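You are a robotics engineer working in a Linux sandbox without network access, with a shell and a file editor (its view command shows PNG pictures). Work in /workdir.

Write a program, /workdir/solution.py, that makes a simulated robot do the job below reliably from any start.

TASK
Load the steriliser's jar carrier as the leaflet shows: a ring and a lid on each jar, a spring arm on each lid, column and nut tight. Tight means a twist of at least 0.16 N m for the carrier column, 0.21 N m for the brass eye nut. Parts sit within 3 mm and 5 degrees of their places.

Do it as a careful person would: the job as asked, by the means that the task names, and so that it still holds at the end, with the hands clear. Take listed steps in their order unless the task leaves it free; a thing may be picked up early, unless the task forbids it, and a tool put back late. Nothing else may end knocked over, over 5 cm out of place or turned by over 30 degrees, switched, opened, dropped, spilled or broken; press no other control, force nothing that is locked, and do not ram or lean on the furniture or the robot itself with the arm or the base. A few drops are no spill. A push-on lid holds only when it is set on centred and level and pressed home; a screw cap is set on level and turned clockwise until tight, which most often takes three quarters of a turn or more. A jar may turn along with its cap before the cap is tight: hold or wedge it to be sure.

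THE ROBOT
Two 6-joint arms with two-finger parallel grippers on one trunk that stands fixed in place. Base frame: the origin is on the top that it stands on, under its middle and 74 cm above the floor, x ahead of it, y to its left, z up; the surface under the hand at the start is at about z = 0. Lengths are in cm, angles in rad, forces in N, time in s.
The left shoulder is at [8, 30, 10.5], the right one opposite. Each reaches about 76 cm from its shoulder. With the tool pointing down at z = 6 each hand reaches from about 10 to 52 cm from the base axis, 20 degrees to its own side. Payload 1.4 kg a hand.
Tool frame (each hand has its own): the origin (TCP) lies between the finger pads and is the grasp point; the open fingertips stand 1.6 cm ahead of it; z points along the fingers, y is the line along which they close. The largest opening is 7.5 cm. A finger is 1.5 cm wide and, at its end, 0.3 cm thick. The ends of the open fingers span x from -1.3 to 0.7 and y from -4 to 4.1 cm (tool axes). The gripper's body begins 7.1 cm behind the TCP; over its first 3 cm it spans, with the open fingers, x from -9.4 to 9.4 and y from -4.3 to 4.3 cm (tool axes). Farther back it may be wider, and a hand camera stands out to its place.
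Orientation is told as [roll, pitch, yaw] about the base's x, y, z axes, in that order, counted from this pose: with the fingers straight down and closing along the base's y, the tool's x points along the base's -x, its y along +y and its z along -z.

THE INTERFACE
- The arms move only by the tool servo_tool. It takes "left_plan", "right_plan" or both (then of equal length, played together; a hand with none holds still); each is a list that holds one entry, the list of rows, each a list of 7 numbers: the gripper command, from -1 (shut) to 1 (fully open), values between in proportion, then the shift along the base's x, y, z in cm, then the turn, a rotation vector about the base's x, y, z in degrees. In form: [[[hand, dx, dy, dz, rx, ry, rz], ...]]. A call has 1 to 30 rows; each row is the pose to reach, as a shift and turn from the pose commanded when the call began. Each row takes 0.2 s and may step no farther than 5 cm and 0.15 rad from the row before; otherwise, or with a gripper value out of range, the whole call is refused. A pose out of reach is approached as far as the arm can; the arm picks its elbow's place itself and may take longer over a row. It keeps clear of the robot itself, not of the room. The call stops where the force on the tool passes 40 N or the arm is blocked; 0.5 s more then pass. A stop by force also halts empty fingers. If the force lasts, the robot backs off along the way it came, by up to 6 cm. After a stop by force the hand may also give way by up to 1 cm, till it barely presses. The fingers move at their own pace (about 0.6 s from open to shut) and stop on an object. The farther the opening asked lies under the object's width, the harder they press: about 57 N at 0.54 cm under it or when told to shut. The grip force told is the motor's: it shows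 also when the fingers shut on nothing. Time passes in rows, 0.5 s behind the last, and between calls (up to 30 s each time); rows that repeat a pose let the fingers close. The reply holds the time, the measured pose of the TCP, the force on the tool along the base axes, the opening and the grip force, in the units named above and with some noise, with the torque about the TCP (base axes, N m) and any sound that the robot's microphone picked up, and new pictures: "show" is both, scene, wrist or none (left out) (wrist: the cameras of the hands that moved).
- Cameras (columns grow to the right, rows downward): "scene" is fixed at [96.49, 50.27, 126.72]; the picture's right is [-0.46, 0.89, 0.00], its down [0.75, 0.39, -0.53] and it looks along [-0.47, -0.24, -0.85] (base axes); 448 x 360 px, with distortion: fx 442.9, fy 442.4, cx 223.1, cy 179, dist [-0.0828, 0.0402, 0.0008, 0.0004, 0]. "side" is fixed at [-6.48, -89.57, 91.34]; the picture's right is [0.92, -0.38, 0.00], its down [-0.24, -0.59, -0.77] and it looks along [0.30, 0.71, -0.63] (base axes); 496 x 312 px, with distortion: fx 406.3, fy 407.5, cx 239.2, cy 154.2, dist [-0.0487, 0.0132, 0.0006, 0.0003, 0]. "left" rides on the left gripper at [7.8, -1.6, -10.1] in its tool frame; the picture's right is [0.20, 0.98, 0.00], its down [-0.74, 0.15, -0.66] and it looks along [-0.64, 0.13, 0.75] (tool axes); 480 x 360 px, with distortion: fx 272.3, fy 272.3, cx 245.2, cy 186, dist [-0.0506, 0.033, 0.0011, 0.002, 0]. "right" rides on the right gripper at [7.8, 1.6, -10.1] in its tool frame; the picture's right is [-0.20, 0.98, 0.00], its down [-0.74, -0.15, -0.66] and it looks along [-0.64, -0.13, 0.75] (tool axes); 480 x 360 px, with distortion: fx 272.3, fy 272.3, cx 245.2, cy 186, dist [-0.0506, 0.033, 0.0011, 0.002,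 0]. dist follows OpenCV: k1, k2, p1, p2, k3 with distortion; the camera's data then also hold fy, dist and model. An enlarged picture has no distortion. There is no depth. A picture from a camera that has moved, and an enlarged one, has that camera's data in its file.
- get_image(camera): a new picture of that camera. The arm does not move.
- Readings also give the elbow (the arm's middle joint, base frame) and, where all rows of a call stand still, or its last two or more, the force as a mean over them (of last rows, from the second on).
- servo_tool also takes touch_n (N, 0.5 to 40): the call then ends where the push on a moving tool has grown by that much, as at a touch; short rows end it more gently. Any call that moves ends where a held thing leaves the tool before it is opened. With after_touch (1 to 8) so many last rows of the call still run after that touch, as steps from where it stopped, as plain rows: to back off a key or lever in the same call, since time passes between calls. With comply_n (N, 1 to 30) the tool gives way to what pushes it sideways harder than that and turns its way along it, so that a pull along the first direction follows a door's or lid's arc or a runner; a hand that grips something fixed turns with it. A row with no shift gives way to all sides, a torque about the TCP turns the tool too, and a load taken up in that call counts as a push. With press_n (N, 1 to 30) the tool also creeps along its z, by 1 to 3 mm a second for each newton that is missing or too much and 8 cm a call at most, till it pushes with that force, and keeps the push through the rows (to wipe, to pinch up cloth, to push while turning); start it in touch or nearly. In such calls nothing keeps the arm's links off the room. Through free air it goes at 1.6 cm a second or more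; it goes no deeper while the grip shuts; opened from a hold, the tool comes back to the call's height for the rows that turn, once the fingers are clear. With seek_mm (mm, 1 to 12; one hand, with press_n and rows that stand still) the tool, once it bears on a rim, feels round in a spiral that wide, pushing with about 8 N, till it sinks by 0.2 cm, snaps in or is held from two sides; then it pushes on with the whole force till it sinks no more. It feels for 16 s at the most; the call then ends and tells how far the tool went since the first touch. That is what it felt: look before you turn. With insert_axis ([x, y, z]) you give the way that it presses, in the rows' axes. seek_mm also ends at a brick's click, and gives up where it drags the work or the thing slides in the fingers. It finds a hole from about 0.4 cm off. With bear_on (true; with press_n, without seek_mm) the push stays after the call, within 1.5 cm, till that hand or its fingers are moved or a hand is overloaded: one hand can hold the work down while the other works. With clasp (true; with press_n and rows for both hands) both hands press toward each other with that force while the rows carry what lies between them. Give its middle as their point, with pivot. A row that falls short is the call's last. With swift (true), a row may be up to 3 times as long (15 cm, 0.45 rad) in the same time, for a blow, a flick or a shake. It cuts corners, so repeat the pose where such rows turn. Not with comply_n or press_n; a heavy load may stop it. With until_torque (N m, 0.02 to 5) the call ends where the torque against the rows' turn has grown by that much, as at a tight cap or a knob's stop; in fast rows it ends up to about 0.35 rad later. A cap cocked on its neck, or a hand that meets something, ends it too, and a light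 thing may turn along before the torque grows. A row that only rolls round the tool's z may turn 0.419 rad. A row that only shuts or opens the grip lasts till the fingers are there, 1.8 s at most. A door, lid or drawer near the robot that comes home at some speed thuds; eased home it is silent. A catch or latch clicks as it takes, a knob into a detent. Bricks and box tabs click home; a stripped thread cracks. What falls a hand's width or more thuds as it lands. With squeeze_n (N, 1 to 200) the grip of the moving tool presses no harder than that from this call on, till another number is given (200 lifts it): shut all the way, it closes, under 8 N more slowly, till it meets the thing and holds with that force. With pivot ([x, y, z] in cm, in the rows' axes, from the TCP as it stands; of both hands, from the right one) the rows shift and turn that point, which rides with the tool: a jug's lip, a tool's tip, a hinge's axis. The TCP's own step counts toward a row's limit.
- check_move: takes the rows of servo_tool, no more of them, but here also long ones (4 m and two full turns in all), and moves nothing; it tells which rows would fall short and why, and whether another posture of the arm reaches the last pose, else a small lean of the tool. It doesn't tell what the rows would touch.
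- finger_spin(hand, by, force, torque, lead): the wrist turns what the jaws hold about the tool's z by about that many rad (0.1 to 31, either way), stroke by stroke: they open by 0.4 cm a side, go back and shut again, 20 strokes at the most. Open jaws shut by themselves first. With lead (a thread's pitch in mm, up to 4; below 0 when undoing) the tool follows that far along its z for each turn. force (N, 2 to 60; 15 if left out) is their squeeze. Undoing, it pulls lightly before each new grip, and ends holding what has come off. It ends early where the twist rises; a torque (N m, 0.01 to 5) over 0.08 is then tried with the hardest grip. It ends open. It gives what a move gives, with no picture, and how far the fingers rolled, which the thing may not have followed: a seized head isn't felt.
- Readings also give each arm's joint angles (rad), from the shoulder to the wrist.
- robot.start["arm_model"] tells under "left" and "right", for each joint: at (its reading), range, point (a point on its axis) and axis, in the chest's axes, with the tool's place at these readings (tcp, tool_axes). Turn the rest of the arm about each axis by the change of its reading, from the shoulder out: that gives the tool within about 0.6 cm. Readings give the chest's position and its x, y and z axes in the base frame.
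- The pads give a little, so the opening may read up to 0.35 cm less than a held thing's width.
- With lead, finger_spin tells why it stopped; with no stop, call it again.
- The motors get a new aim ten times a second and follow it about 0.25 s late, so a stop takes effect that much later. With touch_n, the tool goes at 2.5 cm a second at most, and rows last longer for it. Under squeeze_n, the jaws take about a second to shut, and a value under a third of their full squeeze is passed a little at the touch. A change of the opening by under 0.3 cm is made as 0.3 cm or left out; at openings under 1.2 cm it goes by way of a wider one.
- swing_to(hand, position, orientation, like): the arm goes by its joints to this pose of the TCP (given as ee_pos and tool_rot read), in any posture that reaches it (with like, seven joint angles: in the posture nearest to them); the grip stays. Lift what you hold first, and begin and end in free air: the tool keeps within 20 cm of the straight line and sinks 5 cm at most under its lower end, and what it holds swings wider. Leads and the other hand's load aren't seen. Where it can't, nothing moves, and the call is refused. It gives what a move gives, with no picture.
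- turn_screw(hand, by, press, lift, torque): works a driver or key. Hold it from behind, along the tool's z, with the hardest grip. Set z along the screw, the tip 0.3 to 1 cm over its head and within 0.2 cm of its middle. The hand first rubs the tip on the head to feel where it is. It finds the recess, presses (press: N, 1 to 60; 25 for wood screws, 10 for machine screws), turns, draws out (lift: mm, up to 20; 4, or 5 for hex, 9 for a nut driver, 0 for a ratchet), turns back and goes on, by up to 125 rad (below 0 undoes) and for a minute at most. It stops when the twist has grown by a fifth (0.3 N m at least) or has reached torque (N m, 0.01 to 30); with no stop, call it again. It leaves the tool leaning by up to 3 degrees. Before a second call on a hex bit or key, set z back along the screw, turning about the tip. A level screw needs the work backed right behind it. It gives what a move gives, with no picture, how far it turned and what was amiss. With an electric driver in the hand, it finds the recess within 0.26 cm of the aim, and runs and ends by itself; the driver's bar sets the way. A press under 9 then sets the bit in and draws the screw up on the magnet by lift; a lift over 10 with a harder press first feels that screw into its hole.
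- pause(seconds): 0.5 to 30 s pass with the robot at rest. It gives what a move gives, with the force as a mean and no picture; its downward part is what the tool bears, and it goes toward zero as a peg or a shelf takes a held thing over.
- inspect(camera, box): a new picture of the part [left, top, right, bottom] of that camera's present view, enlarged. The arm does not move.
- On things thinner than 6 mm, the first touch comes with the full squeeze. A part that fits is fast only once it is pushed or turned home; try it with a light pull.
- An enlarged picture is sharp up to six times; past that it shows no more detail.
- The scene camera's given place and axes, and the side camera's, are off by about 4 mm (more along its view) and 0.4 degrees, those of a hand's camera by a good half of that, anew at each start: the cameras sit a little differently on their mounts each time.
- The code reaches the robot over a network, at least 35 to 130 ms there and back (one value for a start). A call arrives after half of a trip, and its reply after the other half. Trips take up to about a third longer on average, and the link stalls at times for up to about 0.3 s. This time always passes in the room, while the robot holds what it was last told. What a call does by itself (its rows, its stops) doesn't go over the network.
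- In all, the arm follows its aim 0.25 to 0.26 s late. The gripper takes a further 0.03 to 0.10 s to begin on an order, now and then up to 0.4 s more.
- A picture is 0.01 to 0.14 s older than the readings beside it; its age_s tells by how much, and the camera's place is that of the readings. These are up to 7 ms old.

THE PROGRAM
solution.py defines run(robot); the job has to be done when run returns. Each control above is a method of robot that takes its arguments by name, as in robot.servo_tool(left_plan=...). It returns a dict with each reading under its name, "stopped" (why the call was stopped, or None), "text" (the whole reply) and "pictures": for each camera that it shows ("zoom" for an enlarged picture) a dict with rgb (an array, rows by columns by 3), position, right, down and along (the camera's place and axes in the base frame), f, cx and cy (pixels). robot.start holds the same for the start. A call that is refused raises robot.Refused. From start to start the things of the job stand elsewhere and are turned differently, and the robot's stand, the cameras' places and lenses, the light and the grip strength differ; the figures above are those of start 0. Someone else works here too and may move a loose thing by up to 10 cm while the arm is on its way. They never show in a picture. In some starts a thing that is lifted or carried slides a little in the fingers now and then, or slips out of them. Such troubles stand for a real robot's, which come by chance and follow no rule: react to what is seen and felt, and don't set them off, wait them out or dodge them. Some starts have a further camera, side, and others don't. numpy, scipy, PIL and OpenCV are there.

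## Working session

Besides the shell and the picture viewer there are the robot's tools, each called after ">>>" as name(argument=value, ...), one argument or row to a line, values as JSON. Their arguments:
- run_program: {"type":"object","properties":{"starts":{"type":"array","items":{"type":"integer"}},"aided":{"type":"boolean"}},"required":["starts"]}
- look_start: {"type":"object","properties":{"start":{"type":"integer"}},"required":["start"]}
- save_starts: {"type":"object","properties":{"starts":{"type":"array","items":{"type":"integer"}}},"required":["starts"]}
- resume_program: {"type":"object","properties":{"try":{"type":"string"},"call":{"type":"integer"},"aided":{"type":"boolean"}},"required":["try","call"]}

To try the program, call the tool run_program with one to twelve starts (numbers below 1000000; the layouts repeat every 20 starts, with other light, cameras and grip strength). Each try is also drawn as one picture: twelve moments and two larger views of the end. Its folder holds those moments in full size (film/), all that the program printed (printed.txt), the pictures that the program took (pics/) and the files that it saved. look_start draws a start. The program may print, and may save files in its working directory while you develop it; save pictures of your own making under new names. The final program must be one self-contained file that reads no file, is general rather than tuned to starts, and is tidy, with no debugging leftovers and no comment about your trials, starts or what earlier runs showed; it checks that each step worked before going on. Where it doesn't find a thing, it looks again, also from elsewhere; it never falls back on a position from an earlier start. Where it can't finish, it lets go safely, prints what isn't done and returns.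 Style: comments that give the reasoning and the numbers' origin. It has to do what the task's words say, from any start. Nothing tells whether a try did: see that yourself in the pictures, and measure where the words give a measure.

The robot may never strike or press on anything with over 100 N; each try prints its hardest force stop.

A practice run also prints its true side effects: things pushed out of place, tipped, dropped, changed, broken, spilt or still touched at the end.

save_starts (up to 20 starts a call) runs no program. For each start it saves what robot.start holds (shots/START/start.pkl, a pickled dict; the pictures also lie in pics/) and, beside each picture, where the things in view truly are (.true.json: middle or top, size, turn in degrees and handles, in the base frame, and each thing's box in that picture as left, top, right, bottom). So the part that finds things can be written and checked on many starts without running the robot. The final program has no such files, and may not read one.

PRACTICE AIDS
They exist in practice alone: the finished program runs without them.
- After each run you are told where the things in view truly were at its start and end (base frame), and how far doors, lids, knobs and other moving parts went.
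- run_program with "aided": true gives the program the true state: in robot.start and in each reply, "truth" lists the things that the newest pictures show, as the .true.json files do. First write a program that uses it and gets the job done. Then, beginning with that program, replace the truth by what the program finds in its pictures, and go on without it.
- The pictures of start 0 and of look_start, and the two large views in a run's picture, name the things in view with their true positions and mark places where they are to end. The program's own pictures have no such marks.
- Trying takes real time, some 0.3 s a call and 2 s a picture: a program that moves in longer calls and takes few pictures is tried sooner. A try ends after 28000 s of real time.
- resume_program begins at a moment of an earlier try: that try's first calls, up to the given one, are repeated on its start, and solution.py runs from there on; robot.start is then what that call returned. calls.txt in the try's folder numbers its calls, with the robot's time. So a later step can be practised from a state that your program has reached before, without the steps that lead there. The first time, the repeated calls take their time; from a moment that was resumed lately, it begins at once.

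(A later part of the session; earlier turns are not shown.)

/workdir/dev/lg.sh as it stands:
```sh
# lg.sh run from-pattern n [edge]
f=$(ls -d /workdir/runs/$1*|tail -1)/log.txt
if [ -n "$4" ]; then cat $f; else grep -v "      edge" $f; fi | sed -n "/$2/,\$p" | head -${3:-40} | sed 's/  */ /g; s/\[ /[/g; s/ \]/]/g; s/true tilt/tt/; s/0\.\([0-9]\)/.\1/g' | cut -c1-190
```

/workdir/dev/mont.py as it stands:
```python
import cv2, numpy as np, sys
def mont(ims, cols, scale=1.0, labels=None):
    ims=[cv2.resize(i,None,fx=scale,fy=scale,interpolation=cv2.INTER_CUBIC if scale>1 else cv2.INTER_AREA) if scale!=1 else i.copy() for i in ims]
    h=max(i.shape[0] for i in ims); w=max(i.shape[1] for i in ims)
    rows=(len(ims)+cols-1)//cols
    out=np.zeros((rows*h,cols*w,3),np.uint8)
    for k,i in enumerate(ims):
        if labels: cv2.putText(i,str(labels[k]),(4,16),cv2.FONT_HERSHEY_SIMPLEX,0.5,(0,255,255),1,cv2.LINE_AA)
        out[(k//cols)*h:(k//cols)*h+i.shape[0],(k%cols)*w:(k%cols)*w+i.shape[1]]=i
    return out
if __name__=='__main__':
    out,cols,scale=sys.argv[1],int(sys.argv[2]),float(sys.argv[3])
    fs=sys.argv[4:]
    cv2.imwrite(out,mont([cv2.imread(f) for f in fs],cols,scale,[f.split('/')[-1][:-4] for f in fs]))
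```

```bash
cd /workdir
python3 - <<'EOF'
import sys; sys.path.insert(0,'dev')
import cv2
from mont import mont
L=['38','39','44','40','43','42']
cv2.imwrite('v/a.png',mont([cv2.imread('runs/035_start%s/end.png'%s) for s in L],3,1.0,L))
EOF
bash dev/lg.sh 035_start42 "FILL 1" 14 e;  for s in 40 43; do bash dev/lg.sh 035_start$s "FILL 9" 40; done
```

```text
#127 v57 FILL 1 column t=229.3
#127 v57 take left column [24.08 38.05 2.25] lean 105 tool z [.37 -.15 -.92]
#131 v58 see column True .81 moved [-.14 .07 0.] .1deg tilt 81.3 err [-.2 .13 -.04] tt 81
#132 v58 [call 132 text: left hand out of reach, approached as far as the arm can: row 3 (row 3: the arm would meet the robot's body; short by .5 cm and .0 rad) left joints allow a turn abou
#133 v58 [call 133 text: left hand out of reach, approached as far as the arm can: row 1 (row 1: the arm would meet the robot's body; short by .8 cm and .0 rad) left joints allow a turn abou
#133 v58 edge [-4.9 1.5 12.1] z 5.35 [-1.2 1. 1.8]
#134 v58 [call 134 text: left hand out of reach, approached as far as the arm can: row 1 (row 1: the arm would meet the robot's body; short by .8 cm and .0 rad) left joints allow a turn abou
#134 v58 edge [-4.7 1.4 12.] z 5.34 [-2.6 1.3 2.7]
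#135 v58 [call 135 text: left hand out of reach, approached as far as the arm can: row 1 (row 1: the arm would meet the robot's body; short by .8 cm and .0 rad) left joints allow a turn abou
#135 v58 edge [-4.7 1.3 12.] z 5.34 [-2.9 1. 2.]
#136 v58 [call 136 text: left hand out of reach, approached as far as the arm can: row 1 (row 1: the arm would meet the robot's body; short by .7 cm and .0 rad) left joints allow a turn abou
#136 v58 edge [-4.4 .9 11.2] z 5.26 [-2. .7 1.9]
#137 v59 see column True .79 moved [.08 -.07 -.05] .0deg tilt 81.3 err [-.12 .06 -.09] tt 81
#138 v59 [call 138 text: left hand out of reach, approached as far as the arm can: row 1 (row 1: the arm would meet the robot's body; short by 1.1 cm and .035 rad) left joints allow a turn a
#607 v168 FILL 9 ring t=1168.2
#607 v168 take left ring [27.14 -25.41 1.63] lean 30 tool z [.38 -.37 -.85]
#610 v169 see ring True .86 moved [-.05 .12 .3] 1.4deg tilt .5 err [-.14 -.01 .13] tt 0
#612 v170 see ring True .86 moved [-.03 .02 .01] .0deg tilt .5 err [-.17 .01 .13] tt 0
#617 v170 shut w .0 gf 12.1 miss [.08 -.08 .36] F [-1.1 .8 1.4] [.6 -2.1 2.] dt 2.0
#620 v170 !! take Lost the ring is not where it was
#620 v170 SEARCH ring [27.05 -25.28 1.93]
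#636 v176 confirm ring True .88 [27.37 -25.14 1.72] moved .0 tilt .4 err [-.05 -.16 -.08] tt 0
#636 v176 take left ring [27.37 -25.14 1.72] lean 40 tool z [.33 -.55 -.77]
#641 v177 see ring True .84 moved [-.2 .03 .2] .6deg tilt .4 err [-.24 -.13 .12] tt 0
#643 v178 see ring True .81 moved [.03 .04 -.03] .1deg tilt .5 err [-.21 -.1 .1] tt 0
#648 v178 shut w .48 gf 13.9 miss [.02 -.14 .26] F [-.5 .6 .5] [-2.3 5.2 .1] dt 2.1
#649 v178 !! line Lost the ring is not where it was
#649 v178 SEARCH ring [27.25 -25.19 3.44]
#666 v184 confirm ring False .03 [37.18 12.11 2.07] moved .3 tilt 14.9 err [3.28 -4.13 -4.93] tt 0
#666 v184 SURVEY
#761 v225 confirm ring False .01 [37.84 15.93 2.44] moved .3 tilt 17.8 err [3.94 -.31 -4.56] tt 0
#804 v245 SURVEY
#855 v266 confirm ring True .10 [34.62 16.35 5.36] moved 2.7 tilt 8.5 err [.72 .11 -1.64] tt 0
#514 v134 FILL 9 ring t=962.9
#514 v134 take left ring [2.24 -2.64 1.77] lean 20 tool z [.09 -.33 -.94]
#517 v135 see ring True .84 moved [-.11 .04 .23] .9deg tilt .8 err [-.03 -.16 .2] tt 0
#520 v136 see ring True .83 moved [.03 -0. .03] .1deg tilt .8 err [0. -.17 .22] tt 0
#525 v136 shut w .48 gf 12.6 miss [.25 -.34 .26] F [-1.2 5.2 -.7] [-2.5 7.4 -.6] dt 2.1
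#526 v136 !! line Lost the ring is not where it was
#526 v136 SEARCH ring [2.43 -2.86 4.57]
#543 v142 confirm ring False .06 [28.93 23.76 1.77] moved .8 tilt 1.3 err [-2.81 -.73 -5.23] tt 0
#543 v142 SURVEY
#591 v163 confirm ring True .57 [31.75 15.41 6.73] moved 3.0 tilt 4.3 err [.06 -.08 -.27] tt 0
```

View /workdir/v/a.png

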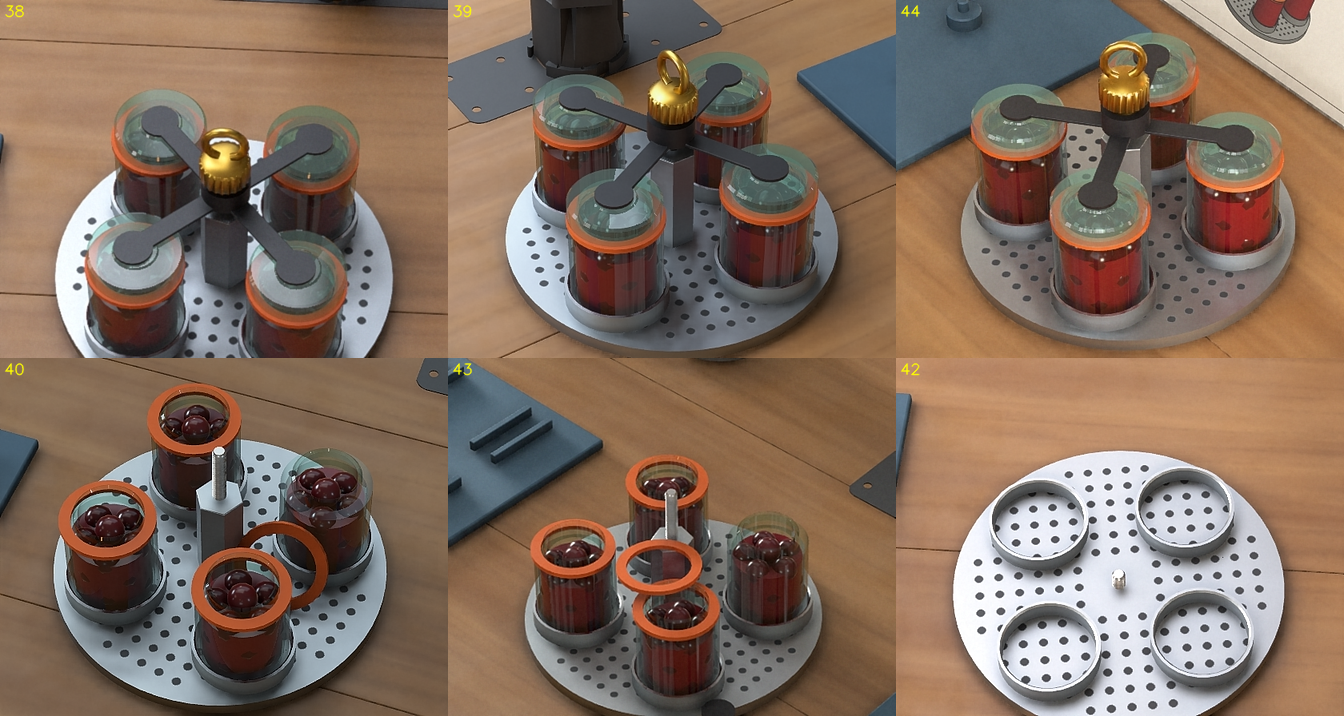

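```bash
cd /workdir; wc -l src/*.py; cat src/b_arm.py
```

```text
   169 src/a_geo.py
   332 src/b_arm.py
    94 src/c_plate.py
    36 src/d_calibrate.py
   337 src/e_parts.py
   131 src/f_fit.py
   132 src/g_room.py
   115 src/i_find.py
   252 src/j_scout.py
   412 src/k_job.py
    16 src/l_run.py
  2026 total


# ---------------------------------------------------------------- the arms

OPENING = 7.5
JOINTS = [0, 1, 3, 4, 5, 6]  # the third of the seven readings belongs to no joint
WRIST = np.array([-4.4, 0, -16.7])  # where the last two axes cross, in the tool's axes, by the arm's model
# How far (rad) a joint stays behind its aim through friction, measured by stepping each one.
FRICTION = np.array([11, 16, 17, 20, 21, 15]) / 1000
SCATTER = 0.0025  # by this much it changes from one move to the next
STIFFNESS = np.array([80, 80, 80, 10, 10, 10]) * 100  # N cm per rad, from the joints' lag against a push
# What the readings don't know of: the joints' zeros, how far the middle four sag for each cm of
# the hand's lever, a tilt of the foot, a shift of the wrist and one of the foot. The usual values
# and their spread come from calibrating on many pictures of the plate.
USUAL_ERRORS = np.r_[0, 0.01, [0] * 4, 0, 5e-5, 7e-4, 8e-4, 0, -0.01, [0] * 6]
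ERROR_SPREAD = np.r_[0.02, 0.015, 0.02, [0.04] * 3, 5e-5, 1.5e-4, 3e-4, 3e-4, 0.012, 0.012, [0.08] * 3, 0.7, 0.7, 0.25]
# Corners of one finger in the tool's axes, y counted from its inner face, measured in pictures
# that one hand took of the other: a straight edge on the camera's side, a wide fin on the other.
FINGER = np.array([[0.7, -0.05, 1.6], [0.7, 0.4, 1.6], [-0.8, -0.05, 1.6], [-0.8, 0.4, 1.6], [0.7, 2.5, -5.2],
                   [0.7, 2.5, -7.5], [0.7, 0.0, -7.5], [-9.5, -0.05, -5.7], [-9.5, 2.5, -7.5]])
# The hand behind the fingers as balls (x, y, z, radius) in the tool's axes: its body, the camera
# of either hand with its bracket, and the wrist's motors.
HAND = np.array([[x, y, -8.2, 1.6] for x in (-7.8, -4.4, -0.9) for y in (-2.8, 0, 2.8)]
                + [[7.8, -1.6, -10.3, 1.9], [7.8, 1.6, -10.3, 1.9], [3.5, 0, -11, 1.8]]
                + [[-4.4, 0, -12, 3.3], [-4.4, 0, -16.7, 3.8], [-8.4, 0, -16.7, 3.8]])
# One finger likewise, y counted from its inner face, in rows from the tip to the root of the fin.
FINGER_BALLS = np.array([[x, radius, z, radius] for z, fin, radius, count in
                         ((1.4, -0.5, 0.2, 2), (0.5, -1.2, 0.3, 3), (-0.6, -2.0, 0.4, 3), (-2.0, -3.0, 0.55, 4),
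                          (-3.6, -4.3, 0.8, 4), (-5.2, -6.4, 1.05, 4), (-6.8, -8.4, 1.25, 4))
                         for x in np.linspace(fin, 0.7 - radius, count)])


def hand_balls(width):
    one = FINGER_BALLS + [0, min(width, OPENING) / 2, 0, 0]
    return np.r_[HAND, one, one * [1, -1, 1, 1]]


class Arm:
    """One arm: its kinematics, corrected by calibration, and moves that allow for joint friction."""

    def __init__(self, robot, side):
        self.robot, self.side = robot, side
        model, chest = robot.start["arm_model"][side], np.array(robot.start["chest position"])
        self.zero = np.array(model["at"])[JOINTS]
        self.limits = np.array(model["range"])[JOINTS].T
        self.points = np.array(model["point"])[JOINTS] + chest
        self.axes = unit(np.array(model["axis"])[JOINTS])
        self.tool = frame(model["tcp"] + chest, Rotation.from_matrix(np.transpose(model["tool_axes"])).as_matrix())
        self.foot = flat(self.points[0])
        self.errors = USUAL_ERRORS
        self.mount = np.eye(4)  # where the camera truly sits, seen from where it is said to sit
        self.grey = np.zeros(3)  # the hues with which it shows the plate's bare steel
        self.grip = 1.0
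        self.held, self.hold = None, None  # the part in the fingers, and its pose in the tool's axes
        self.q = self.zero
        self.read(robot.start)
        self.slack, self.way = FRICTION.copy(), np.zeros(6)  # each joint's friction, and how it last turned
        self.spread = np.tile(np.diag([0.0, 0.003 ** 2]), (6, 1, 1))
        self.forget_aim()
        self.lens = self.mounted(View(robot.start["pictures"][side]))
        self.eye = self.lens.on_tool

    # -- kinematics

    def chain(self, q):
        """The tool's pose as the motors read it, with a point and the direction of each joint's axis."""
        rotation, origin, points, axes = np.eye(3), np.zeros(3), np.empty((6, 3)), np.empty((6, 3))
        for i in range(6):
            points[i], axes[i] = rotation @ self.points[i] + origin, rotation @ self.axes[i]
            rotation = rotation @ rot(self.axes[i] * (q[i] - self.zero[i]))
            origin = points[i] - rotation @ self.points[i]
        return frame(origin, rotation) @ self.tool, points, axes

    def true_chain(self, q, errors=None):
        errors = self.errors if errors is None else errors
        pose, points, axes = self.chain(q + errors[:6])
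        sweeps = cross(axes, pose[:3, 3] - points)
        sag = np.r_[0, errors[6:10], 0] * cross(axes, points - place(pose, -10 * Z))[:, 2]
        tilt = np.r_[errors[10:12], 0]
        wrist = np.c_[axes[4], cross(axes[5], axes[4]), axes[5]]
        shift = sag @ sweeps + cross(tilt, pose[:3, 3] - self.foot) + wrist @ errors[12:15] + errors[15:]
        return frame(pose[:3, 3] + shift, rot(sag @ axes + tilt) @ pose[:3, :3]), points, axes

    @property
    def pose(self):
        return self.true_chain(self.q)[0]

    @property
    def tip(self):
        return self.pose[:3, 3]

    @property
    def balls(self):
        """The hand with what it holds."""
        load = place(self.hold, self.held.hull) if self.held else np.empty((0, 3))
        return np.r_[hand_balls(self.width), np.c_[load, np.full(len(load), 0.2)]]

    def solve(self, goal, seed=None, chain=None, margin=0.035):
        """Joint angles for a pose, kept a friction band off the joints' ends; None if out of reach."""
        chain, q = chain or self.true_chain, self.q if seed is None else seed
        last = np.inf
        for step in range(40):
            pose, points, axes = chain(q)
            miss = np.r_[goal[:3, 3] - pose[:3, 3], 20 * rotvec(goal[:3, :3] @ pose[:3, :3].T)]
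            if norm(miss) < 0.003 and (step or np.all(np.abs(q - self.limits.mean(0))
                                                      < np.ptp(self.limits, axis=0) / 2 - margin)):
                return q
            if step > 5 and norm(miss) > 0.98 * last:
                break
            last = norm(miss)
            jacobian = np.r_[cross(axes, pose[:3, 3] - points).T, 20 * axes.T]
            change = np.linalg.solve(jacobian.T @ jacobian + 0.05 * np.eye(6), jacobian.T @ miss)
            q = np.clip(q + change / max(1, np.abs(change).max() / 0.6),
                        self.limits[0] + margin, self.limits[1] - margin)
        return None

    def postures(self, tools):
        """Joint angles for many poses at once, with the elbow up; in closed form, so good to a degree or two."""
        square = np.array([0, 0, 1, 1, 1, 0]) * np.pi / 2  # here every joint's axis lies along one of the base's
        pose, points, axes = self.chain(square)
        in_plane = lambda point: point[0] - self.foot[0] + 1j * point[2]
        shoulder, elbow, forearm, crossing = map(in_plane, (*points[1:4], place(pose, WRIST)))
        upper, lower = elbow - shoulder, forearm - elbow
        wrists = tools[:, :3, :3] @ WRIST + tools[:, :3, 3] - self.foot
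        direction = bearing(wrists.T)
        turn = Rotation.from_rotvec(np.outer(-direction, Z)).as_matrix() @ tools[:, :3, :3] @ pose[:3, :3].T
        pitch = np.arctan2(turn[:, 0, 2], turn[:, 2, 2])
        span = norm(wrists[:, :2]) + 1j * wrists[:, 2] + (forearm - crossing) * np.exp(-1j * pitch) - shoulder
        cosine = (np.abs(span) ** 2 - abs(upper) ** 2 - abs(lower) ** 2) / (2 * abs(upper) * abs(lower))
        bend = np.angle(lower / upper) + np.arccos(np.clip(cosine, -1, 1))
        lift = np.angle((upper + lower * np.exp(-1j * bend)) / span)
        turns = np.c_[direction, lift, bend, pitch - lift - bend,
                      -np.arcsin(np.clip(turn[:, 1, 2], -1, 1)), np.arctan2(turn[:, 1, 0], turn[:, 1, 1])]
        return square - self.errors[:6] + turns * np.sum(axes * [Z, Y, Y, Y, X, Z], 1).round()

    def leeway(self, tools):
        """For each pose, how far (rad) the joints stay from their ends; the elbow is to stay bent by 0.25."""
        q = self.postures(tools)
        return np.minimum(q - self.limits[0] - [0, 0, 0.25, 0, 0, 0], self.limits[1] - q).min(1)

    def posture(self, goal):
        return self.solve(goal, np.clip(self.postures(goal[None])[0], *self.limits))

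    def leaning(self, position, lean=0.0, roll=0.0):
        """The tool at a position, leaning away from the shoulder and rolled about its own axis."""
        outward = rot(Z * bearing(position - self.foot))
        return frame(position, outward @ rot(-Y * lean) @ rot(Z * roll) @ DOWN)

    # -- readings

    def read(self, reply):
        reading = lambda name: np.array(reply[f"{self.side}_{name}"])
        self.told = frame(reading("ee_pos"), Rotation.from_euler("xyz", reading("tool_rot")).as_matrix() @ DOWN)
        angles = reading("joint angles")[JOINTS]
        exact = self.solve(self.told, angles, self.chain, -0.1)  # the pose is told more finely than the angles
        self.q = angles if exact is None else exact
        self.width, self.force = float(reading("width")), reading("wrist_force")
        self.torque = reading("ft_torque")
        self.reply = reply
        return reply

    def forget_aim(self):
        """After a call that steers by itself, the aim is only known to lie near the joints."""
        self.aim = self.q.copy()
        self.spread[:, 0, :], self.spread[:, :, 0] = 0, 0
        self.spread[:, 0, 0] = FRICTION ** 2

    def learn_friction(self, before, last_aim, way):
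        """Kalman update of the middle and the half width of each joint's friction band."""
        drift = 0.001 + 0.01 * min(np.abs(self.q - before).max(), 0.4)
        for j in range(6):
            miss = last_aim[j] - self.slack[j] * way[j] - self.q[j]
            # A miss beyond the friction's own scatter comes from a load, which shifts the whole band.
            self.spread[j] += np.diag([drift ** 2 + max(miss ** 2 - (2 * SCATTER) ** 2, 0), (0.4 * drift) ** 2])
            moved = (self.q[j] - before[j]) * way[j] > 0.002
            if abs(way[j]) == 1 and (moved or miss * way[j] > 0):
                row = np.array([1.0, way[j]])
                gain = self.spread[j] @ row / (row @ self.spread[j] @ row + SCATTER ** 2)
                self.aim[j] -= gain[0] * miss
                self.slack[j] = np.clip(self.slack[j] + gain[1] * miss, 0.5 * FRICTION[j], 1.6 * FRICTION[j])
                self.spread[j] -= np.outer(gain, row @ self.spread[j])
        self.aim = np.clip(self.aim, self.q - self.slack, self.q + self.slack)

    # -- moves

    def send(self, aims, **options):
        """Command these joint aims, one a row, with rows put between where a step would be too long."""
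        poses, last = [], self.aim
        for aim in aims:
            aim = np.clip(aim, self.limits[0] + 0.004, self.limits[1] - 0.004)
            a, b = self.chain(last)[0], self.chain(aim)[0]
            count = int(max(norm(b[:3, 3] - a[:3, 3]) / 4.5, norm(rotvec(b @ inverse(a))) / 0.135)) + 1
            poses += [last + (aim - last) * (i + 1) / count for i in range(count)]
            last = aim
        for batch in np.array_split(np.array(poses), (len(poses) + 29) // 30):
            start = self.chain(self.aim)[0]
            rows = [[self.grip, *(pose[:3, 3] - start[:3, 3]), *rotvec(pose @ inverse(start)) / DEG]
                    for pose in (self.chain(aim)[0] for aim in batch)]
            self.read(self.robot.servo_tool(**{self.side + "_plan": [np.array(rows).tolist()]}, **options))
            self.aim = batch[-1].copy()
            if self.reply["stopped"]:
                self.forget_aim()
            if self.held and ("left the tool" in str(self.reply["stopped"]) or self.width < 0.7 * self.held.width):
                raise Lost(self.let_go())
            if self.reply["stopped"]:
                return False
        return True

    def bias(self, q, push=0.0):
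        """How far the aims must lead the joints to bear the held part and to push it down (N) as well."""
        pose, points, axes = self.chain(q)
        middle = place(pose @ self.hold, Z * self.held.height / 2) if self.held else pose[:3, 3]
        return cross(axes, middle - points)[:, 2] * ((self.held.weight if self.held else 0) - push) / STIFFNESS

    def follow(self, path, free=True, push=(0, 0), **options):
        """Move through these joint angles, each aim leading its joint by the friction band.

        The last row puts the aim back in the middle of the band, where the joint stays at rest.
        With free=False the tool may be held up by something, so the end says nothing about friction.
        push is the downward force at the start and the end of the way."""
        before, last, way, aims = self.q, self.q, np.zeros(6), []
        for q, force in zip(path, np.linspace(*push, len(path) + 1)[1:]):
            way = np.clip(way + (q - last) / 0.0007, -1, 1)
            bias = self.bias(q, force)
            aims.append(q + bias + self.slack * way)
            last = q
        self.way = np.where(way == 0, self.way, way)
        if not self.send(aims + [aims[-1]] * 2 + [last + bias], **options):
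            return False
        if np.abs(self.q - last).max() > 0.12:  # the robot ended the call early
            self.forget_aim()
            return False
        if free:
            self.aim -= bias
            self.learn_friction(before, aims[-1] - bias, way)
            self.aim += bias
        return True

    def straight(self, goals, step=1.5, start=None, seed=None):
        """Joint angles along straight lines through the poses; None if a part is out of reach."""
        path, last = [self.q if seed is None else seed], self.pose if start is None else start
        for goal in goals:
            length = max(norm(goal[:3, 3] - last[:3, 3]), 20 * norm(rotvec(goal @ inverse(last))))
            count = int(length / step) + 1
            for i in range(count):
                q = self.solve(blend(last, goal, (i + 1) / count), path[-1], margin=0.012)
                if q is None:
                    return None
                path.append(q)
            last = goal
        return path[1:]

    def line(self, *goals, step=1.5, **options):
        path = self.straight(goals, step)
        if path is None:
            raise Failed(f"the {self.side} arm cannot reach along its way")
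        return self.follow(path, **options)

    def miss(self, goal, point, twist):
        """The error of a point that rides with the tool, and what each joint does to it.

        Height counts half, a radian of tilt as 4 cm and one about the vertical as `twist` cm."""
        weights = np.array([1, 1, 0.5, 4, 4, twist])
        pose, points, axes = self.true_chain(self.q)
        return (weights * np.r_[place(goal, point) - place(pose, point), rotvec(goal @ inverse(pose))],
                weights[:, None] * np.r_[cross(axes, place(pose, point) - points).T, axes.T])

    def edge_to(self, goal, point=np.zeros(3), twist=1.0, **options):
        """One small move toward a pose. Each joint that moves adds its scatter, twice that if it
        turns back, so only those move that help."""
        miss, jacobian = self.miss(goal, point, twist)
        choices = []
        for used in itertools.product((0, 1), repeat=6):
            part = jacobian * used
            change = np.linalg.solve(part.T @ part + 0.3 * np.eye(6), part.T @ miss)
            scatter = SCATTER * np.where(change * self.way < 0, 2, 1)
            beyond = np.any(np.abs(self.q + change - self.limits.mean(0)) > np.ptp(self.limits, axis=0) / 2 - 0.01)
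            choices.append((np.sum((part @ change - miss) ** 2) + np.sum((part * scatter) ** 2) + beyond, change))
        change = min(choices[1:], key=lambda choice: choice[0])[1]
        steps = int(np.abs(change).max() / 0.02) + 1
        return self.follow([self.q + change * (i + 1) / steps for i in range(steps)], **options)

    def settle(self, goal, point=np.zeros(3), twist=1.0, within=0.1, tries=4, **options):
        for _ in range(tries):
            if norm(self.miss(goal, point, twist)[0]) > within:
                self.edge_to(goal, point, twist, **options)

    def let_go(self):
        """Count the held part as standing where the hand now has it."""
        part, self.held = self.held, None
        part.pose = self.pose @ self.hold
        return part

    def open_to(self, width, rows=1, **options):
        self.grip = float(np.clip(2 * width / OPENING - 1, -1, 1))
        self.send([self.aim] * rows, **options)

    # -- the hand's camera

    def camera(self, tool):
        return tool @ self.eye @ self.mount

    def look(self, points=None):
        """The hand camera's view, at its calibrated pose; enlarged round the points, if any are given."""
        if points is None:
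            picture = self.robot.get_image(camera=self.side)["pictures"][self.side]
        else:
            pixels = self.lens.pixels(points, self.camera(self.pose))
            low, high = pixels.min(0), pixels.max(0)
            size = self.lens.size * np.clip(np.max((high - low) / self.lens.size), 1 / 6, 1)
            corner = np.clip((low + high - size) / 2, 0, self.lens.size - size)
            box = [int(round(v)) for v in (*corner, *(corner + size))]
            picture = self.robot.inspect(camera=self.side, box=box)["pictures"]["zoom"]
        return self.mounted(View(picture))

    def mounted(self, view):
        """Put a view just taken at its calibrated pose, and mark what the hand hides in it."""
        view.q, view.on_tool, view.grey = self.q, inverse(self.told) @ view.pose, self.grey
        view.pose = self.pose @ view.on_tool @ self.mount
        body = np.array(list(itertools.product((0.7, -3), (-7, 7), (-6.5, -8.5))))
        fingers = [(FINGER + [0, self.width / 2, 0]) * [1, side, 1] for side in (1, -1)]
        for corners in (body, *fingers):
            outline = cv2.convexHull(view.pixels(place(self.pose, corners)).round().astype(np.int32))
            cv2.fillConvexPoly(view.free, outline, 0)
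        return view

    def sharpness(self, tool, points):
        """The pixels per cm with which the open hand's camera would show level ground at these points."""
        camera = self.camera(tool)
        sight = camera[:3, 3] - points
        shown = self.lens.sees(self.lens.pixels(points, camera)) & (sight @ camera[:3, 2] < 0)
        return shown * self.lens.focal[0] / norm(sight) * np.sqrt(np.maximum(unit(sight)[:, 2], 0))
```

```bash
cd /workdir; cat src/k_job.py | head -520
```

```text
# ---------------------------------------------------------------- the job

# Where to aim next (cm) when a part has come down on the rim; a stud catches within about 1 mm.
FEELERS = [np.zeros(3)] * 2 + [size * heading(angle * DEG) for size, angles in
                               ((0.1, (0, 180, 90, 270)), (0.17, (45, 225, 135, 315))) for angle in angles]
# N m about the vertical: 0.15 from the last joint's friction, as much from the others', and a margin.
FEIGNED_TWIST = 0.38


class Job(Scout):
    """Loads the carrier in the leaflet's order. The plate lies out of the right arm's reach,
    so the left hand puts everything on, and the right one brings what is too far for it."""

    # -- planning

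    def best_goal(self, arm, part, grip, goals, rise):
        """Of the poses that goals(grip) offers for a part, the least awkward one, with its cost."""
        poses, costs = goals(grip)
        costs = costs + self.room.awkwardness(arm, poses @ grip, part, part.width + 1.2, rise)
        return (costs.min(), poses[costs.argmin()]) if len(poses) else (np.inf, None)

    def best_grip(self, arm, part, goals, rise=2.5):
        """The grip with which an arm can best take a part to one of the goals, with its cost."""
        best = np.inf, None
        if not part.grips():
            return best
        costs, grips = map(np.array, zip(*part.grips()))
        costs += self.room.awkwardness(arm, part.pose @ grips, part, part.width + part.spare)
        costs += self.random.uniform(0, 0.1, len(costs))
        for i in np.argsort(costs):
            if costs[i] >= best[0] - 0.2:
                break
            cost = costs[i] + self.best_goal(arm, part, grips[i], goals, rise)[0]
            best = (cost, grips[i]) if cost < best[0] else best
        return best

    def spots(self, arm, part, size):
        """Clear, level places for a part that suit both this arm and the left one, with their costs."""
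        ground = self.room.ground
        points = ground.points[::3, ::3].reshape(-1, 3)
        points = points + np.outer(ground.height(points), Z)
        gaps = np.min([-ground.at(ground.to_clear, points), np.abs(ground.at(ground.to_mat, points))]
                      + [other.distance(points + 0.5 * Z) - 1.5 for other in self.room.parts if other is not part], 0)
        own, left = (norm(flat(points - each.foot)) for each in (arm, self.left))
        # The arms work best 25 to 38 cm from their feet, and away from the robot's pole.
        drawbacks = np.array([left - 38, own - 42, 25 - left, 25 - own, 22 - norm(points), size + 4 - gaps])
        # The mats have pegs of their own colour, which the map doesn't show.
        costs = np.maximum(drawbacks, 0).sum(0) / 4 + norm(points - part.middle) / 40 + 1.5 * (points[:, 2] > 0)
        chosen = []
        for i in np.argsort(costs):
            if gaps[i] > size + 1 and left[i] < 46 and all(norm(points[i] - points[j]) > 4 for j in chosen):
                chosen.append(i)
                if len(chosen) == 14:
                    break
        return points[chosen], costs[chosen]

    def standing_goals(self, arm, part):
        points, costs = self.spots(arm, part, part.radius)
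        totter = part.totter if part.lies else 0.0
        poses = np.array([frame(point + Z * part.base * np.sin(totter)) @ spin for point in points for spin in spins(24)])

        def goals(grip):
            # Whatever tilt the part makes good by itself keeps the hand that much farther from the table.
            tilt = frame(rotation=rot(unit(cross(grip[:3, 2], -Z)) * totter))
            return poses.reshape(-1, 4, 4) @ tilt, np.repeat(costs, 24)
        return goals

    def lying_goals(self, arm, part):
        """Ways to lay a part down again so that one of the hands can then stand it up."""
        points, costs = self.spots(arm, part, part.height / 2)
        level = along(part.pose, unit(flat(part.axis)), part.radius * Z - unit(flat(part.axis)) * part.height / 2)
        poses = np.array([frame(point) @ spin @ level for point in points for spin in spins(24)]).reshape(-1, 4, 4)
        grips = [grip for cost, grip in part.grips() if cost == 0 and 0.62 < -grip[2, 2] < 0.73]  # 45 and 50 degrees
        then = np.min([self.room.awkwardness(each, poses @ grip, part, part.width + part.spare)
                       for each in self.arms for grip in grips], 0)
        good = np.isfinite(then)
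        return lambda grip: (poses[good], (np.repeat(costs, 24) + 2 * then)[good])

    # -- taking and leaving

    def take(self, arm, part, grip):
        """Take a part with this grip, unless a look from near by calls for another."""
        self.make_way(arm)
        arm.open_to(part.width + part.spare)
        planned = part.pose
        # A fit may spin a part about its axis, which is nothing to the fingers.
        tool = lambda back: drawn_back(along(planned, part.axis, part.pose[:3, 3]) @ grip, back)
        self.go(arm, *(tool(back) for back in (6, 4.5, 3)))
        self.examine(arm, part)
        if (between(part.axis, planned[:3, 2]) > 20 * DEG
                or np.isinf(self.room.awkwardness(arm, tool(0)[None], part, part.width + part.spare, slack=0.15)[0])):
            return
        arm.line(tool(2), step=1)
        arm.settle(tool(2), within=0.2)
        self.observe(arm, part, 0.2, 0.04)
        arm.line(tool(0.5), step=0.5, free=False)
        arm.edge_to(tool(0), free=False)
        arm.settle(tool(0), tries=2, free=False)
        arm.open_to(0, 3, squeeze_n=part.squeeze)
        if abs(arm.width - part.width) > min(0.6, 0.45 * part.width):
            self.withdraw(arm, part.width + part.spare)
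            raise Lost(part)
        # Closing has drawn the part into the middle between the fingers.
        hold = inverse(arm.pose) @ part.pose
        arm.held, arm.hold = part, shifted(hold, Y * (inverse(grip)[1, 3] - hold[1, 3]))
        arm.line(shifted(arm.pose, 2.3 * Z), step=0.6)
        self.observe_held(arm)

    def withdraw(self, arm, width):
        """Open, and leave along the fingers; where that is too high for the arm, partly to the side."""
        arm.follow([arm.q], free=False)
        arm.open_to(width, 3)
        for back, aside in ((4, 0), (3, 0), (2, 3), (2, -3), (1, 3), (1, -3)):
            lifted = drawn_back(arm.pose, back, 0.5)
            path = arm.straight([lifted, lifted @ frame(-aside * X)], 0.8)
            if path is not None:
                arm.follow(path, free=False)
                return

    def release(self, arm):
        part = arm.let_go()
        self.withdraw(arm, part.width + min(part.spare - 0.5, 1.4))
        return part

    def set_down(self, arm, goals):
        part = arm.held
        cost, goal = self.best_goal(arm, part, inverse(arm.hold), goals, 2.5)
        if not np.isfinite(cost):
            raise Failed(f"there is no place to set the {part.name} down")
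        tool = lambda height: shifted(goal, Z * height) @ inverse(arm.hold)
        self.go(arm, tool(2.4), tool(1.5))
        self.observe_held(arm)
        arm.line(tool(0.7), step=0.5)
        arm.edge_to(tool(0.3), twist=2.0, free=False)
        arm.line(tool(-0.1), step=0.15, free=False, push=(0, 1))
        part.pose = arm.pose @ arm.hold
        if part.middle[2] - type(part)(goal).middle[2] > 0.45:
            self.room.parts.append(Holder(part))
            arm.line(tool(2.4), step=0.5, free=False)
            raise Failed(f"something lies where the {part.name} was to be set down")
        self.release(arm)
        if not part.lies:
            part.pose = along(part.pose, Z, flat(goal[:3, 3]) + Z * self.room.ground.height(goal[:3, 3]))
        self.examine(arm, part)

    def bring(self, part):
        """Stand a part where the left hand can take it well, or lay it so that it can be stood up."""
        for make_goals in (self.standing_goals, self.lying_goals)[:1 + part.lies]:
            options = [(arm, make_goals(arm, part)) for arm in self.arms]
            (cost, grip), arm, goals = min(((self.best_grip(arm, part, goals), arm, goals) for arm, goals in options),
                                           key=lambda option: option[0][0])
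            if np.isfinite(cost):
                self.take(arm, part, grip)
                if arm.held:
                    self.set_down(arm, goals)
                return True
        return False

    # -- putting on

    def line_up(self, arm, seat):
        """Hold the part just over its seat and look at both, until neither turns out to be elsewhere."""
        height = 1.4 if seat.kind is Ring else seat.rim + 1.2
        aside = frame(-1.6 * X * (seat.kind is Nut))  # straight over the stud, the nut would hide it
        near = lambda grip, poses: (poses, norm(poses[:, :3, 0] - (arm.pose @ arm.hold)[:3, 0])
                                    * (norm(flat(arm.tip - seat.pose[:3, 3])) < 4))
        for _ in range(4):
            cost, goal = self.best_goal(arm, arm.held, inverse(arm.hold), lambda grip: near(grip, seat.poses(grip)), height)
            if not np.isfinite(cost):
                return False
            tool, before = shifted(goal, Z * height) @ inverse(arm.hold) @ aside, (seat.pose, arm.hold)
            if norm(tool[:3, 3] - arm.tip) > 1 or norm(rotvec(tool @ inverse(arm.pose))) > 0.15:
                self.go(arm, shifted(tool, 0.6 * Z), tool)
            arm.line(tool, step=0.4)
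            self.observe_seat(arm, seat)
            self.observe_held(arm)
            if all(norm(a[:3, 3] - b[:3, 3]) < 0.6 and between(a[:3, 2], b[:3, 2]) < 0.1
                   for a, b in zip(before, (seat.pose, arm.hold))):
                return True
        return False

    def lower(self, arm, seat):
        """Lower the held part into its seat. It creeps, since the joints stick and slip by a millimetre or two."""
        part = arm.held
        for feeler in FEELERS:
            if not self.line_up(arm, seat):
                return False
            home, foot = seat.home(arm.pose @ arm.hold), arm.hold[:3, 3]
            tool = lambda height: shifted(home, feeler + Z * height) @ inverse(arm.hold)
            height = lambda: place(arm.pose, foot)[2] - home[2, 3]
            for above in (1.0, 0.7, 0.4, 0.2, 0.05)[seat.kind is not Nut:]:
                arm.edge_to(tool(seat.rim + above), foot, part.twist, free=above > 0.3)
            arm.edge_to(tool(seat.rim - 0.5), foot, part.twist, free=False, push=(0, 1))
            if height() < seat.rim - 0.15:
                arm.line(shifted(arm.pose, Z * (part.thread - 0.05 - height())), step=0.25, free=False, push=(0, 1.5))
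                if height() < part.thread + min(0.35, seat.rim / 2):
                    return True
            arm.line(shifted(arm.pose, Z * (seat.rim + 1.2 - height())), step=0.4, free=False)
        return False

    def hook(self, arm, seat):
        """Dip the ring's free side round the neck and draw it against it, which centres it for its short fall."""
        if not self.line_up(arm, seat):
            return False
        grip = inverse(arm.hold)
        pinch = unit(flat(place(grip, 1.1 * Z)))
        direction = bearing((arm.pose @ arm.hold)[:3, :3] @ pinch)
        for gap, above in ((0.3, 1.1), (0.3, 0.7), (0.2, 0.4), (0.1, 0.25), (-0.05, 0.2), (-0.2, 0.2)):
            arm.edge_to(seat.hooked(grip, direction, gap, above) @ grip, place(arm.hold, -Ring.hole * pinch), 1.5,
                        free=gap > 0.15)
        return True

    def nudge(self, seat, ring):
        """Push a ring that hangs askew on the neck from its low side until the finger meets the jar.

        The ring then touches the neck there, so its high side is free to drop."""
        arm = self.left
        self.make_way(arm)
        low = unit(flat(seat.off(ring) + Ring.radius * ring.axis))
        # The fingers stand as round a lid, but reach half a centimetre below the shoulder.
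        beside = Lid(frame(seat.pose[:3, 3] - 0.7 * Z + flat(seat.off(ring)) / 2))
        ways = list(itertools.product((90, -90), (0, 12, -12, 24, -24), (0, 15, -15, 30, -30)))
        tools = np.array([beside.pose @ beside.grip(bearing(low) + (side + turn) * DEG, lean * DEG) for side, turn, lean in ways])
        costs = self.room.awkwardness(arm, tools, ring, OPENING) + np.abs(ways) @ [0, 0.05, 0.02]
        if np.isinf(costs.min()):
            raise Failed("the hand cannot get at a ring that hangs askew")
        tool = tools[costs.argmin()]
        arm.open_to(OPENING)
        self.go(arm, *(drawn_back(tool, back) for back in (4, 2.5)))
        arm.line(tool, step=0.6, free=False)
        tool = shifted(tool, -flat(seat.off(ring)) / 2)
        arm.line(tool, step=0.3, free=False)
        arm.open_to(Jar.width + 1.2, 2)
        inward = -tool[:3, 1] * np.sign(tool[:3, 1] @ low)
        for way in (0.4, 0.65, 0.8, 0):
            arm.edge_to(shifted(tool, way * inward), free=False)
        self.withdraw(arm, OPENING)
        ring.pose = seat.home(ring.pose)
        self.check(seat, ring)

    # -- screwing

    def stroke(self, arm, seat):
        """Tool poses, 10 degrees apart, along the longest clockwise turn that the hand can make round a part."""
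        part, runs = seat.part, []
        for lean in (0, 10, 20):
            tools = shifted(seat.pose, Z * part.thread / 2) @ spins(36)[::-1] @ part.grip(0, lean * DEG)
            # The wrist's last joint cannot turn right round, so the circle is cut where it is farthest out.
            tools = np.roll(tools, -np.abs(arm.postures(tools)[:, 5]).argmax(), 0)
            good = (arm.leeway(tools) > 0.15) & (self.room.clearance(arm, tools, hand_balls(part.width + 1.6), part) > 0)
            runs += [tools[list(run)] for ok, run in itertools.groupby(range(36), lambda i: good[i]) if ok]
            run = max(runs, key=len, default=[])
            if len(run) >= 8:
                return run[max(len(run) - 18, 0) // 2:][:18]
        raise Failed(f"the hand has no room to turn the {part.name}")

    def screw(self, seat):
        """Turn the part that sits on its thread clockwise, stroke by stroke, until it is tight."""
        arm, part, seated = self.left, seat.part, False
        self.make_way(arm)
        arm.open_to(part.width + 1.6)
        self.go(arm, *(drawn_back(self.stroke(arm, seat)[0], back) for back in (4.5, 3, 2)))
        for _ in range(20):
            before = self.plate.pose
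            self.observe_plate(arm)
            seated = seated or self.turned_along(before)
            tools = self.stroke(arm, seat)
            arm.line(tools[0], step=0.7)
            arm.settle(tools[0], within=0.08)
            # At 15 N the fingers slip at about 0.27 N m, which spares the thread on the way down.
            arm.open_to(0, 3, squeeze_n=50 if seated else 15)
            if abs(arm.width - part.width) > 0.55:
                self.withdraw(arm, part.width + 1.6)
                self.search(self.plate)
                self.loaded.remove(part)
                seat.part = None
                raise Lost(part)
            if seated and self.tighten(arm, part):
                self.withdraw(arm, part.width + 1.6)
                return
            seated = seated or self.run_down(arm, tools)
            arm.follow([arm.q], free=False)
            arm.open_to(part.width + 1.6, 2)
            arm.line(*tools[norm(tools[:, :3, 0] - arm.pose[:3, 0]).argmin()::-1], step=2.6)
        raise Failed(f"the {part.name} did not come tight")

    def turned_along(self, before):
        return rotvec(self.plate.pose @ inverse(before))[2] < -3 * DEG

    @staticmethod
    def run_down(arm, tools):
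        """One stroke; tells whether the part has met its seat. Running freely it takes under 0.1 N m.

        The light plate tends to turn along from then on, so the hand bears down and goes 20 degrees at a time."""
        push = 4
        for i in range(1, len(tools), 2):
            arm.line(*tools[i:i + 2], step=2.0, free=False, push=(push * (i > 1), push))
            if arm.torque[2] > 0.16:
                return True
        return False

    def tighten(self, arm, part):
        """Turn on slowly till the twist, less what the joints' friction can feign, has twice passed what is asked.

        The hand bears down meanwhile. The plate then turns along only at some 0.6 N m, which is tight as well."""
        push, firm, start = 15, 0, self.plate.pose
        for _ in range(8):
            arm.follow([arm.q] * 3, free=False, push=(0, push))
            goal = turned(arm.pose, rot(-Z * 8 * DEG), self.plate.middle)
            limit = part.tight + FEIGNED_TWIST - arm.torque[2]
            arm.line(goal, step=0.25, free=False, push=(push, push), until_torque=float(max(limit, 0.2)))
            firm += "torque" in str(arm.reply["stopped"])
            self.observe_plate(arm)
            if firm == 2 or self.turned_along(start):
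                return True
        return False

    # -- the steps

    def loose(self, kind):
        """The parts of a kind that are not on yet, the nearest first."""
        parts = [part for part in self.room.parts if isinstance(part, kind) and part not in self.loaded]
        return sorted(parts, key=lambda part: norm(flat(part.middle - self.left.foot)))

    def check(self, seat, part):
        """Look whether a part sits in its seat; if so, it goes with the plate from now on."""
        self.observe_plate(self.left)
        self.examine(self.left, part)
        if seat.holds(part):
            part.pose = seat.home(part.pose)
            seat.part = part
            self.loaded.append(part)

    def pick(self, seat):
        """Take a part for a seat with the left hand, or else bring one to where that can be done."""
        arm = self.left
        if self.room.unknown or not self.loose(seat.kind):
            self.survey()
        # One that has come down on the carrier is in the way of the others, most of all on this very seat.
        parts = sorted(self.loose(seat.kind), key=lambda part: norm(flat(part.middle - self.plate.middle)) > Plate.radius)
        parts = [part for part in parts if norm(flat(seat.off(part))) < 4] or parts
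        for part in parts:
            if seat.holds(part):
                self.look_down(arm, part)
                return self.check(seat, part)
            if seat.kind is Ring and norm(flat(seat.off(part))) < 1.1:
                return self.nudge(seat, part)
            if not part.lies:
                cost, grip = self.best_grip(arm, part, lambda grip: (seat.poses(grip), 0.0), seat.rim + 1.2)
                if cost < 5:
                    return self.take(arm, part, grip)
        # If none can be got at, a neighbour has to make room.
        neighbours = sorted((other for other in self.loose(KINDS) if other not in parts
                             and any(part.distance(other.middle) < other.radius + 6 for part in parts)),
                            key=lambda other: parts[0].distance(other.middle) - other.radius)
        if not any(self.bring(part) for part in parts + neighbours):
            raise Failed(f"no hand can get a {seat.kind.name} to its place")

    def put(self, seat):
        arm = self.left
        if (self.hook if seat.kind is Ring else self.lower)(arm, seat):
            part = self.release(arm)
            part.pose = seat.home(part.pose)
            self.check(seat, part)
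        else:
            self.set_down(arm, self.standing_goals(arm, arm.held))

    def fill(self, seat):
        """Go on from whatever state a mishap leaves, until the seat has its part."""
        failures, mishap = 0, None
        for _ in range(30):
            try:
                if mishap is not None:
                    print(mishap)
                    self.search(mishap.part) if isinstance(mishap, Lost) else self.empty_hands()
                    mishap = None
                if seat.part is not None:
                    if seat.part.thread:
                        self.screw(seat)
                    return seat.part
                (self.put if isinstance(self.left.held, seat.kind) else self.pick)(seat)
            except Failed as failure:
                mishap, failures = failure, failures + (not isinstance(failure, Lost))
                if failures > 5:
                    raise
        raise Failed(f"the {seat.kind.name} could not be put on")

    def empty_hands(self):
        for arm in self.arms:
            if arm.held:
                self.set_down(arm, self.standing_goals(arm, arm.held))

    def load(self):
        """The heights are the parts' own, stacked: plate, jar's shoulder, ring, lid, spring's hub."""
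        plate = self.plate
        shoulder = PLATE_TOP + Jar.shoulder
        lid_top = shoulder + Ring.height + Lid.height
        stud_top = PLATE_TOP + Column.height
        self.room.parts += [Holder(part) for part in self.loose((Ring, Spring))]
        self.fill(Seat(plate, Column, PLATE_TOP * Z, Plate.height - PLATE_TOP))
        # The far cups come first: the hand leans in from the arm's side.
        cups = sorted(Plate.cups, key=lambda cup: -norm(flat(place(plate.pose, cup) - self.left.foot)))
        tops = [self.fill(Seat(plate, Jar, cup, Plate.height - PLATE_TOP)) for cup in cups]
        for kind, height in ((Ring, shoulder), (Lid, shoulder + Ring.height)):
            tops = [self.fill(Seat(plate, kind, flat(cup) + Z * height, PLATE_TOP + Jar.height - height, top))
                    for cup, top in zip(cups, tops)]
        stud = Stud(plate.pose @ frame((stud_top - Stud.height) * Z))
        self.loaded.append(stud)
        for kind, height in ((Spring, lid_top), (Nut, lid_top + Spring.height)):
            self.fill(Seat(plate, kind, Z * height, stud_top - height, stud))
```

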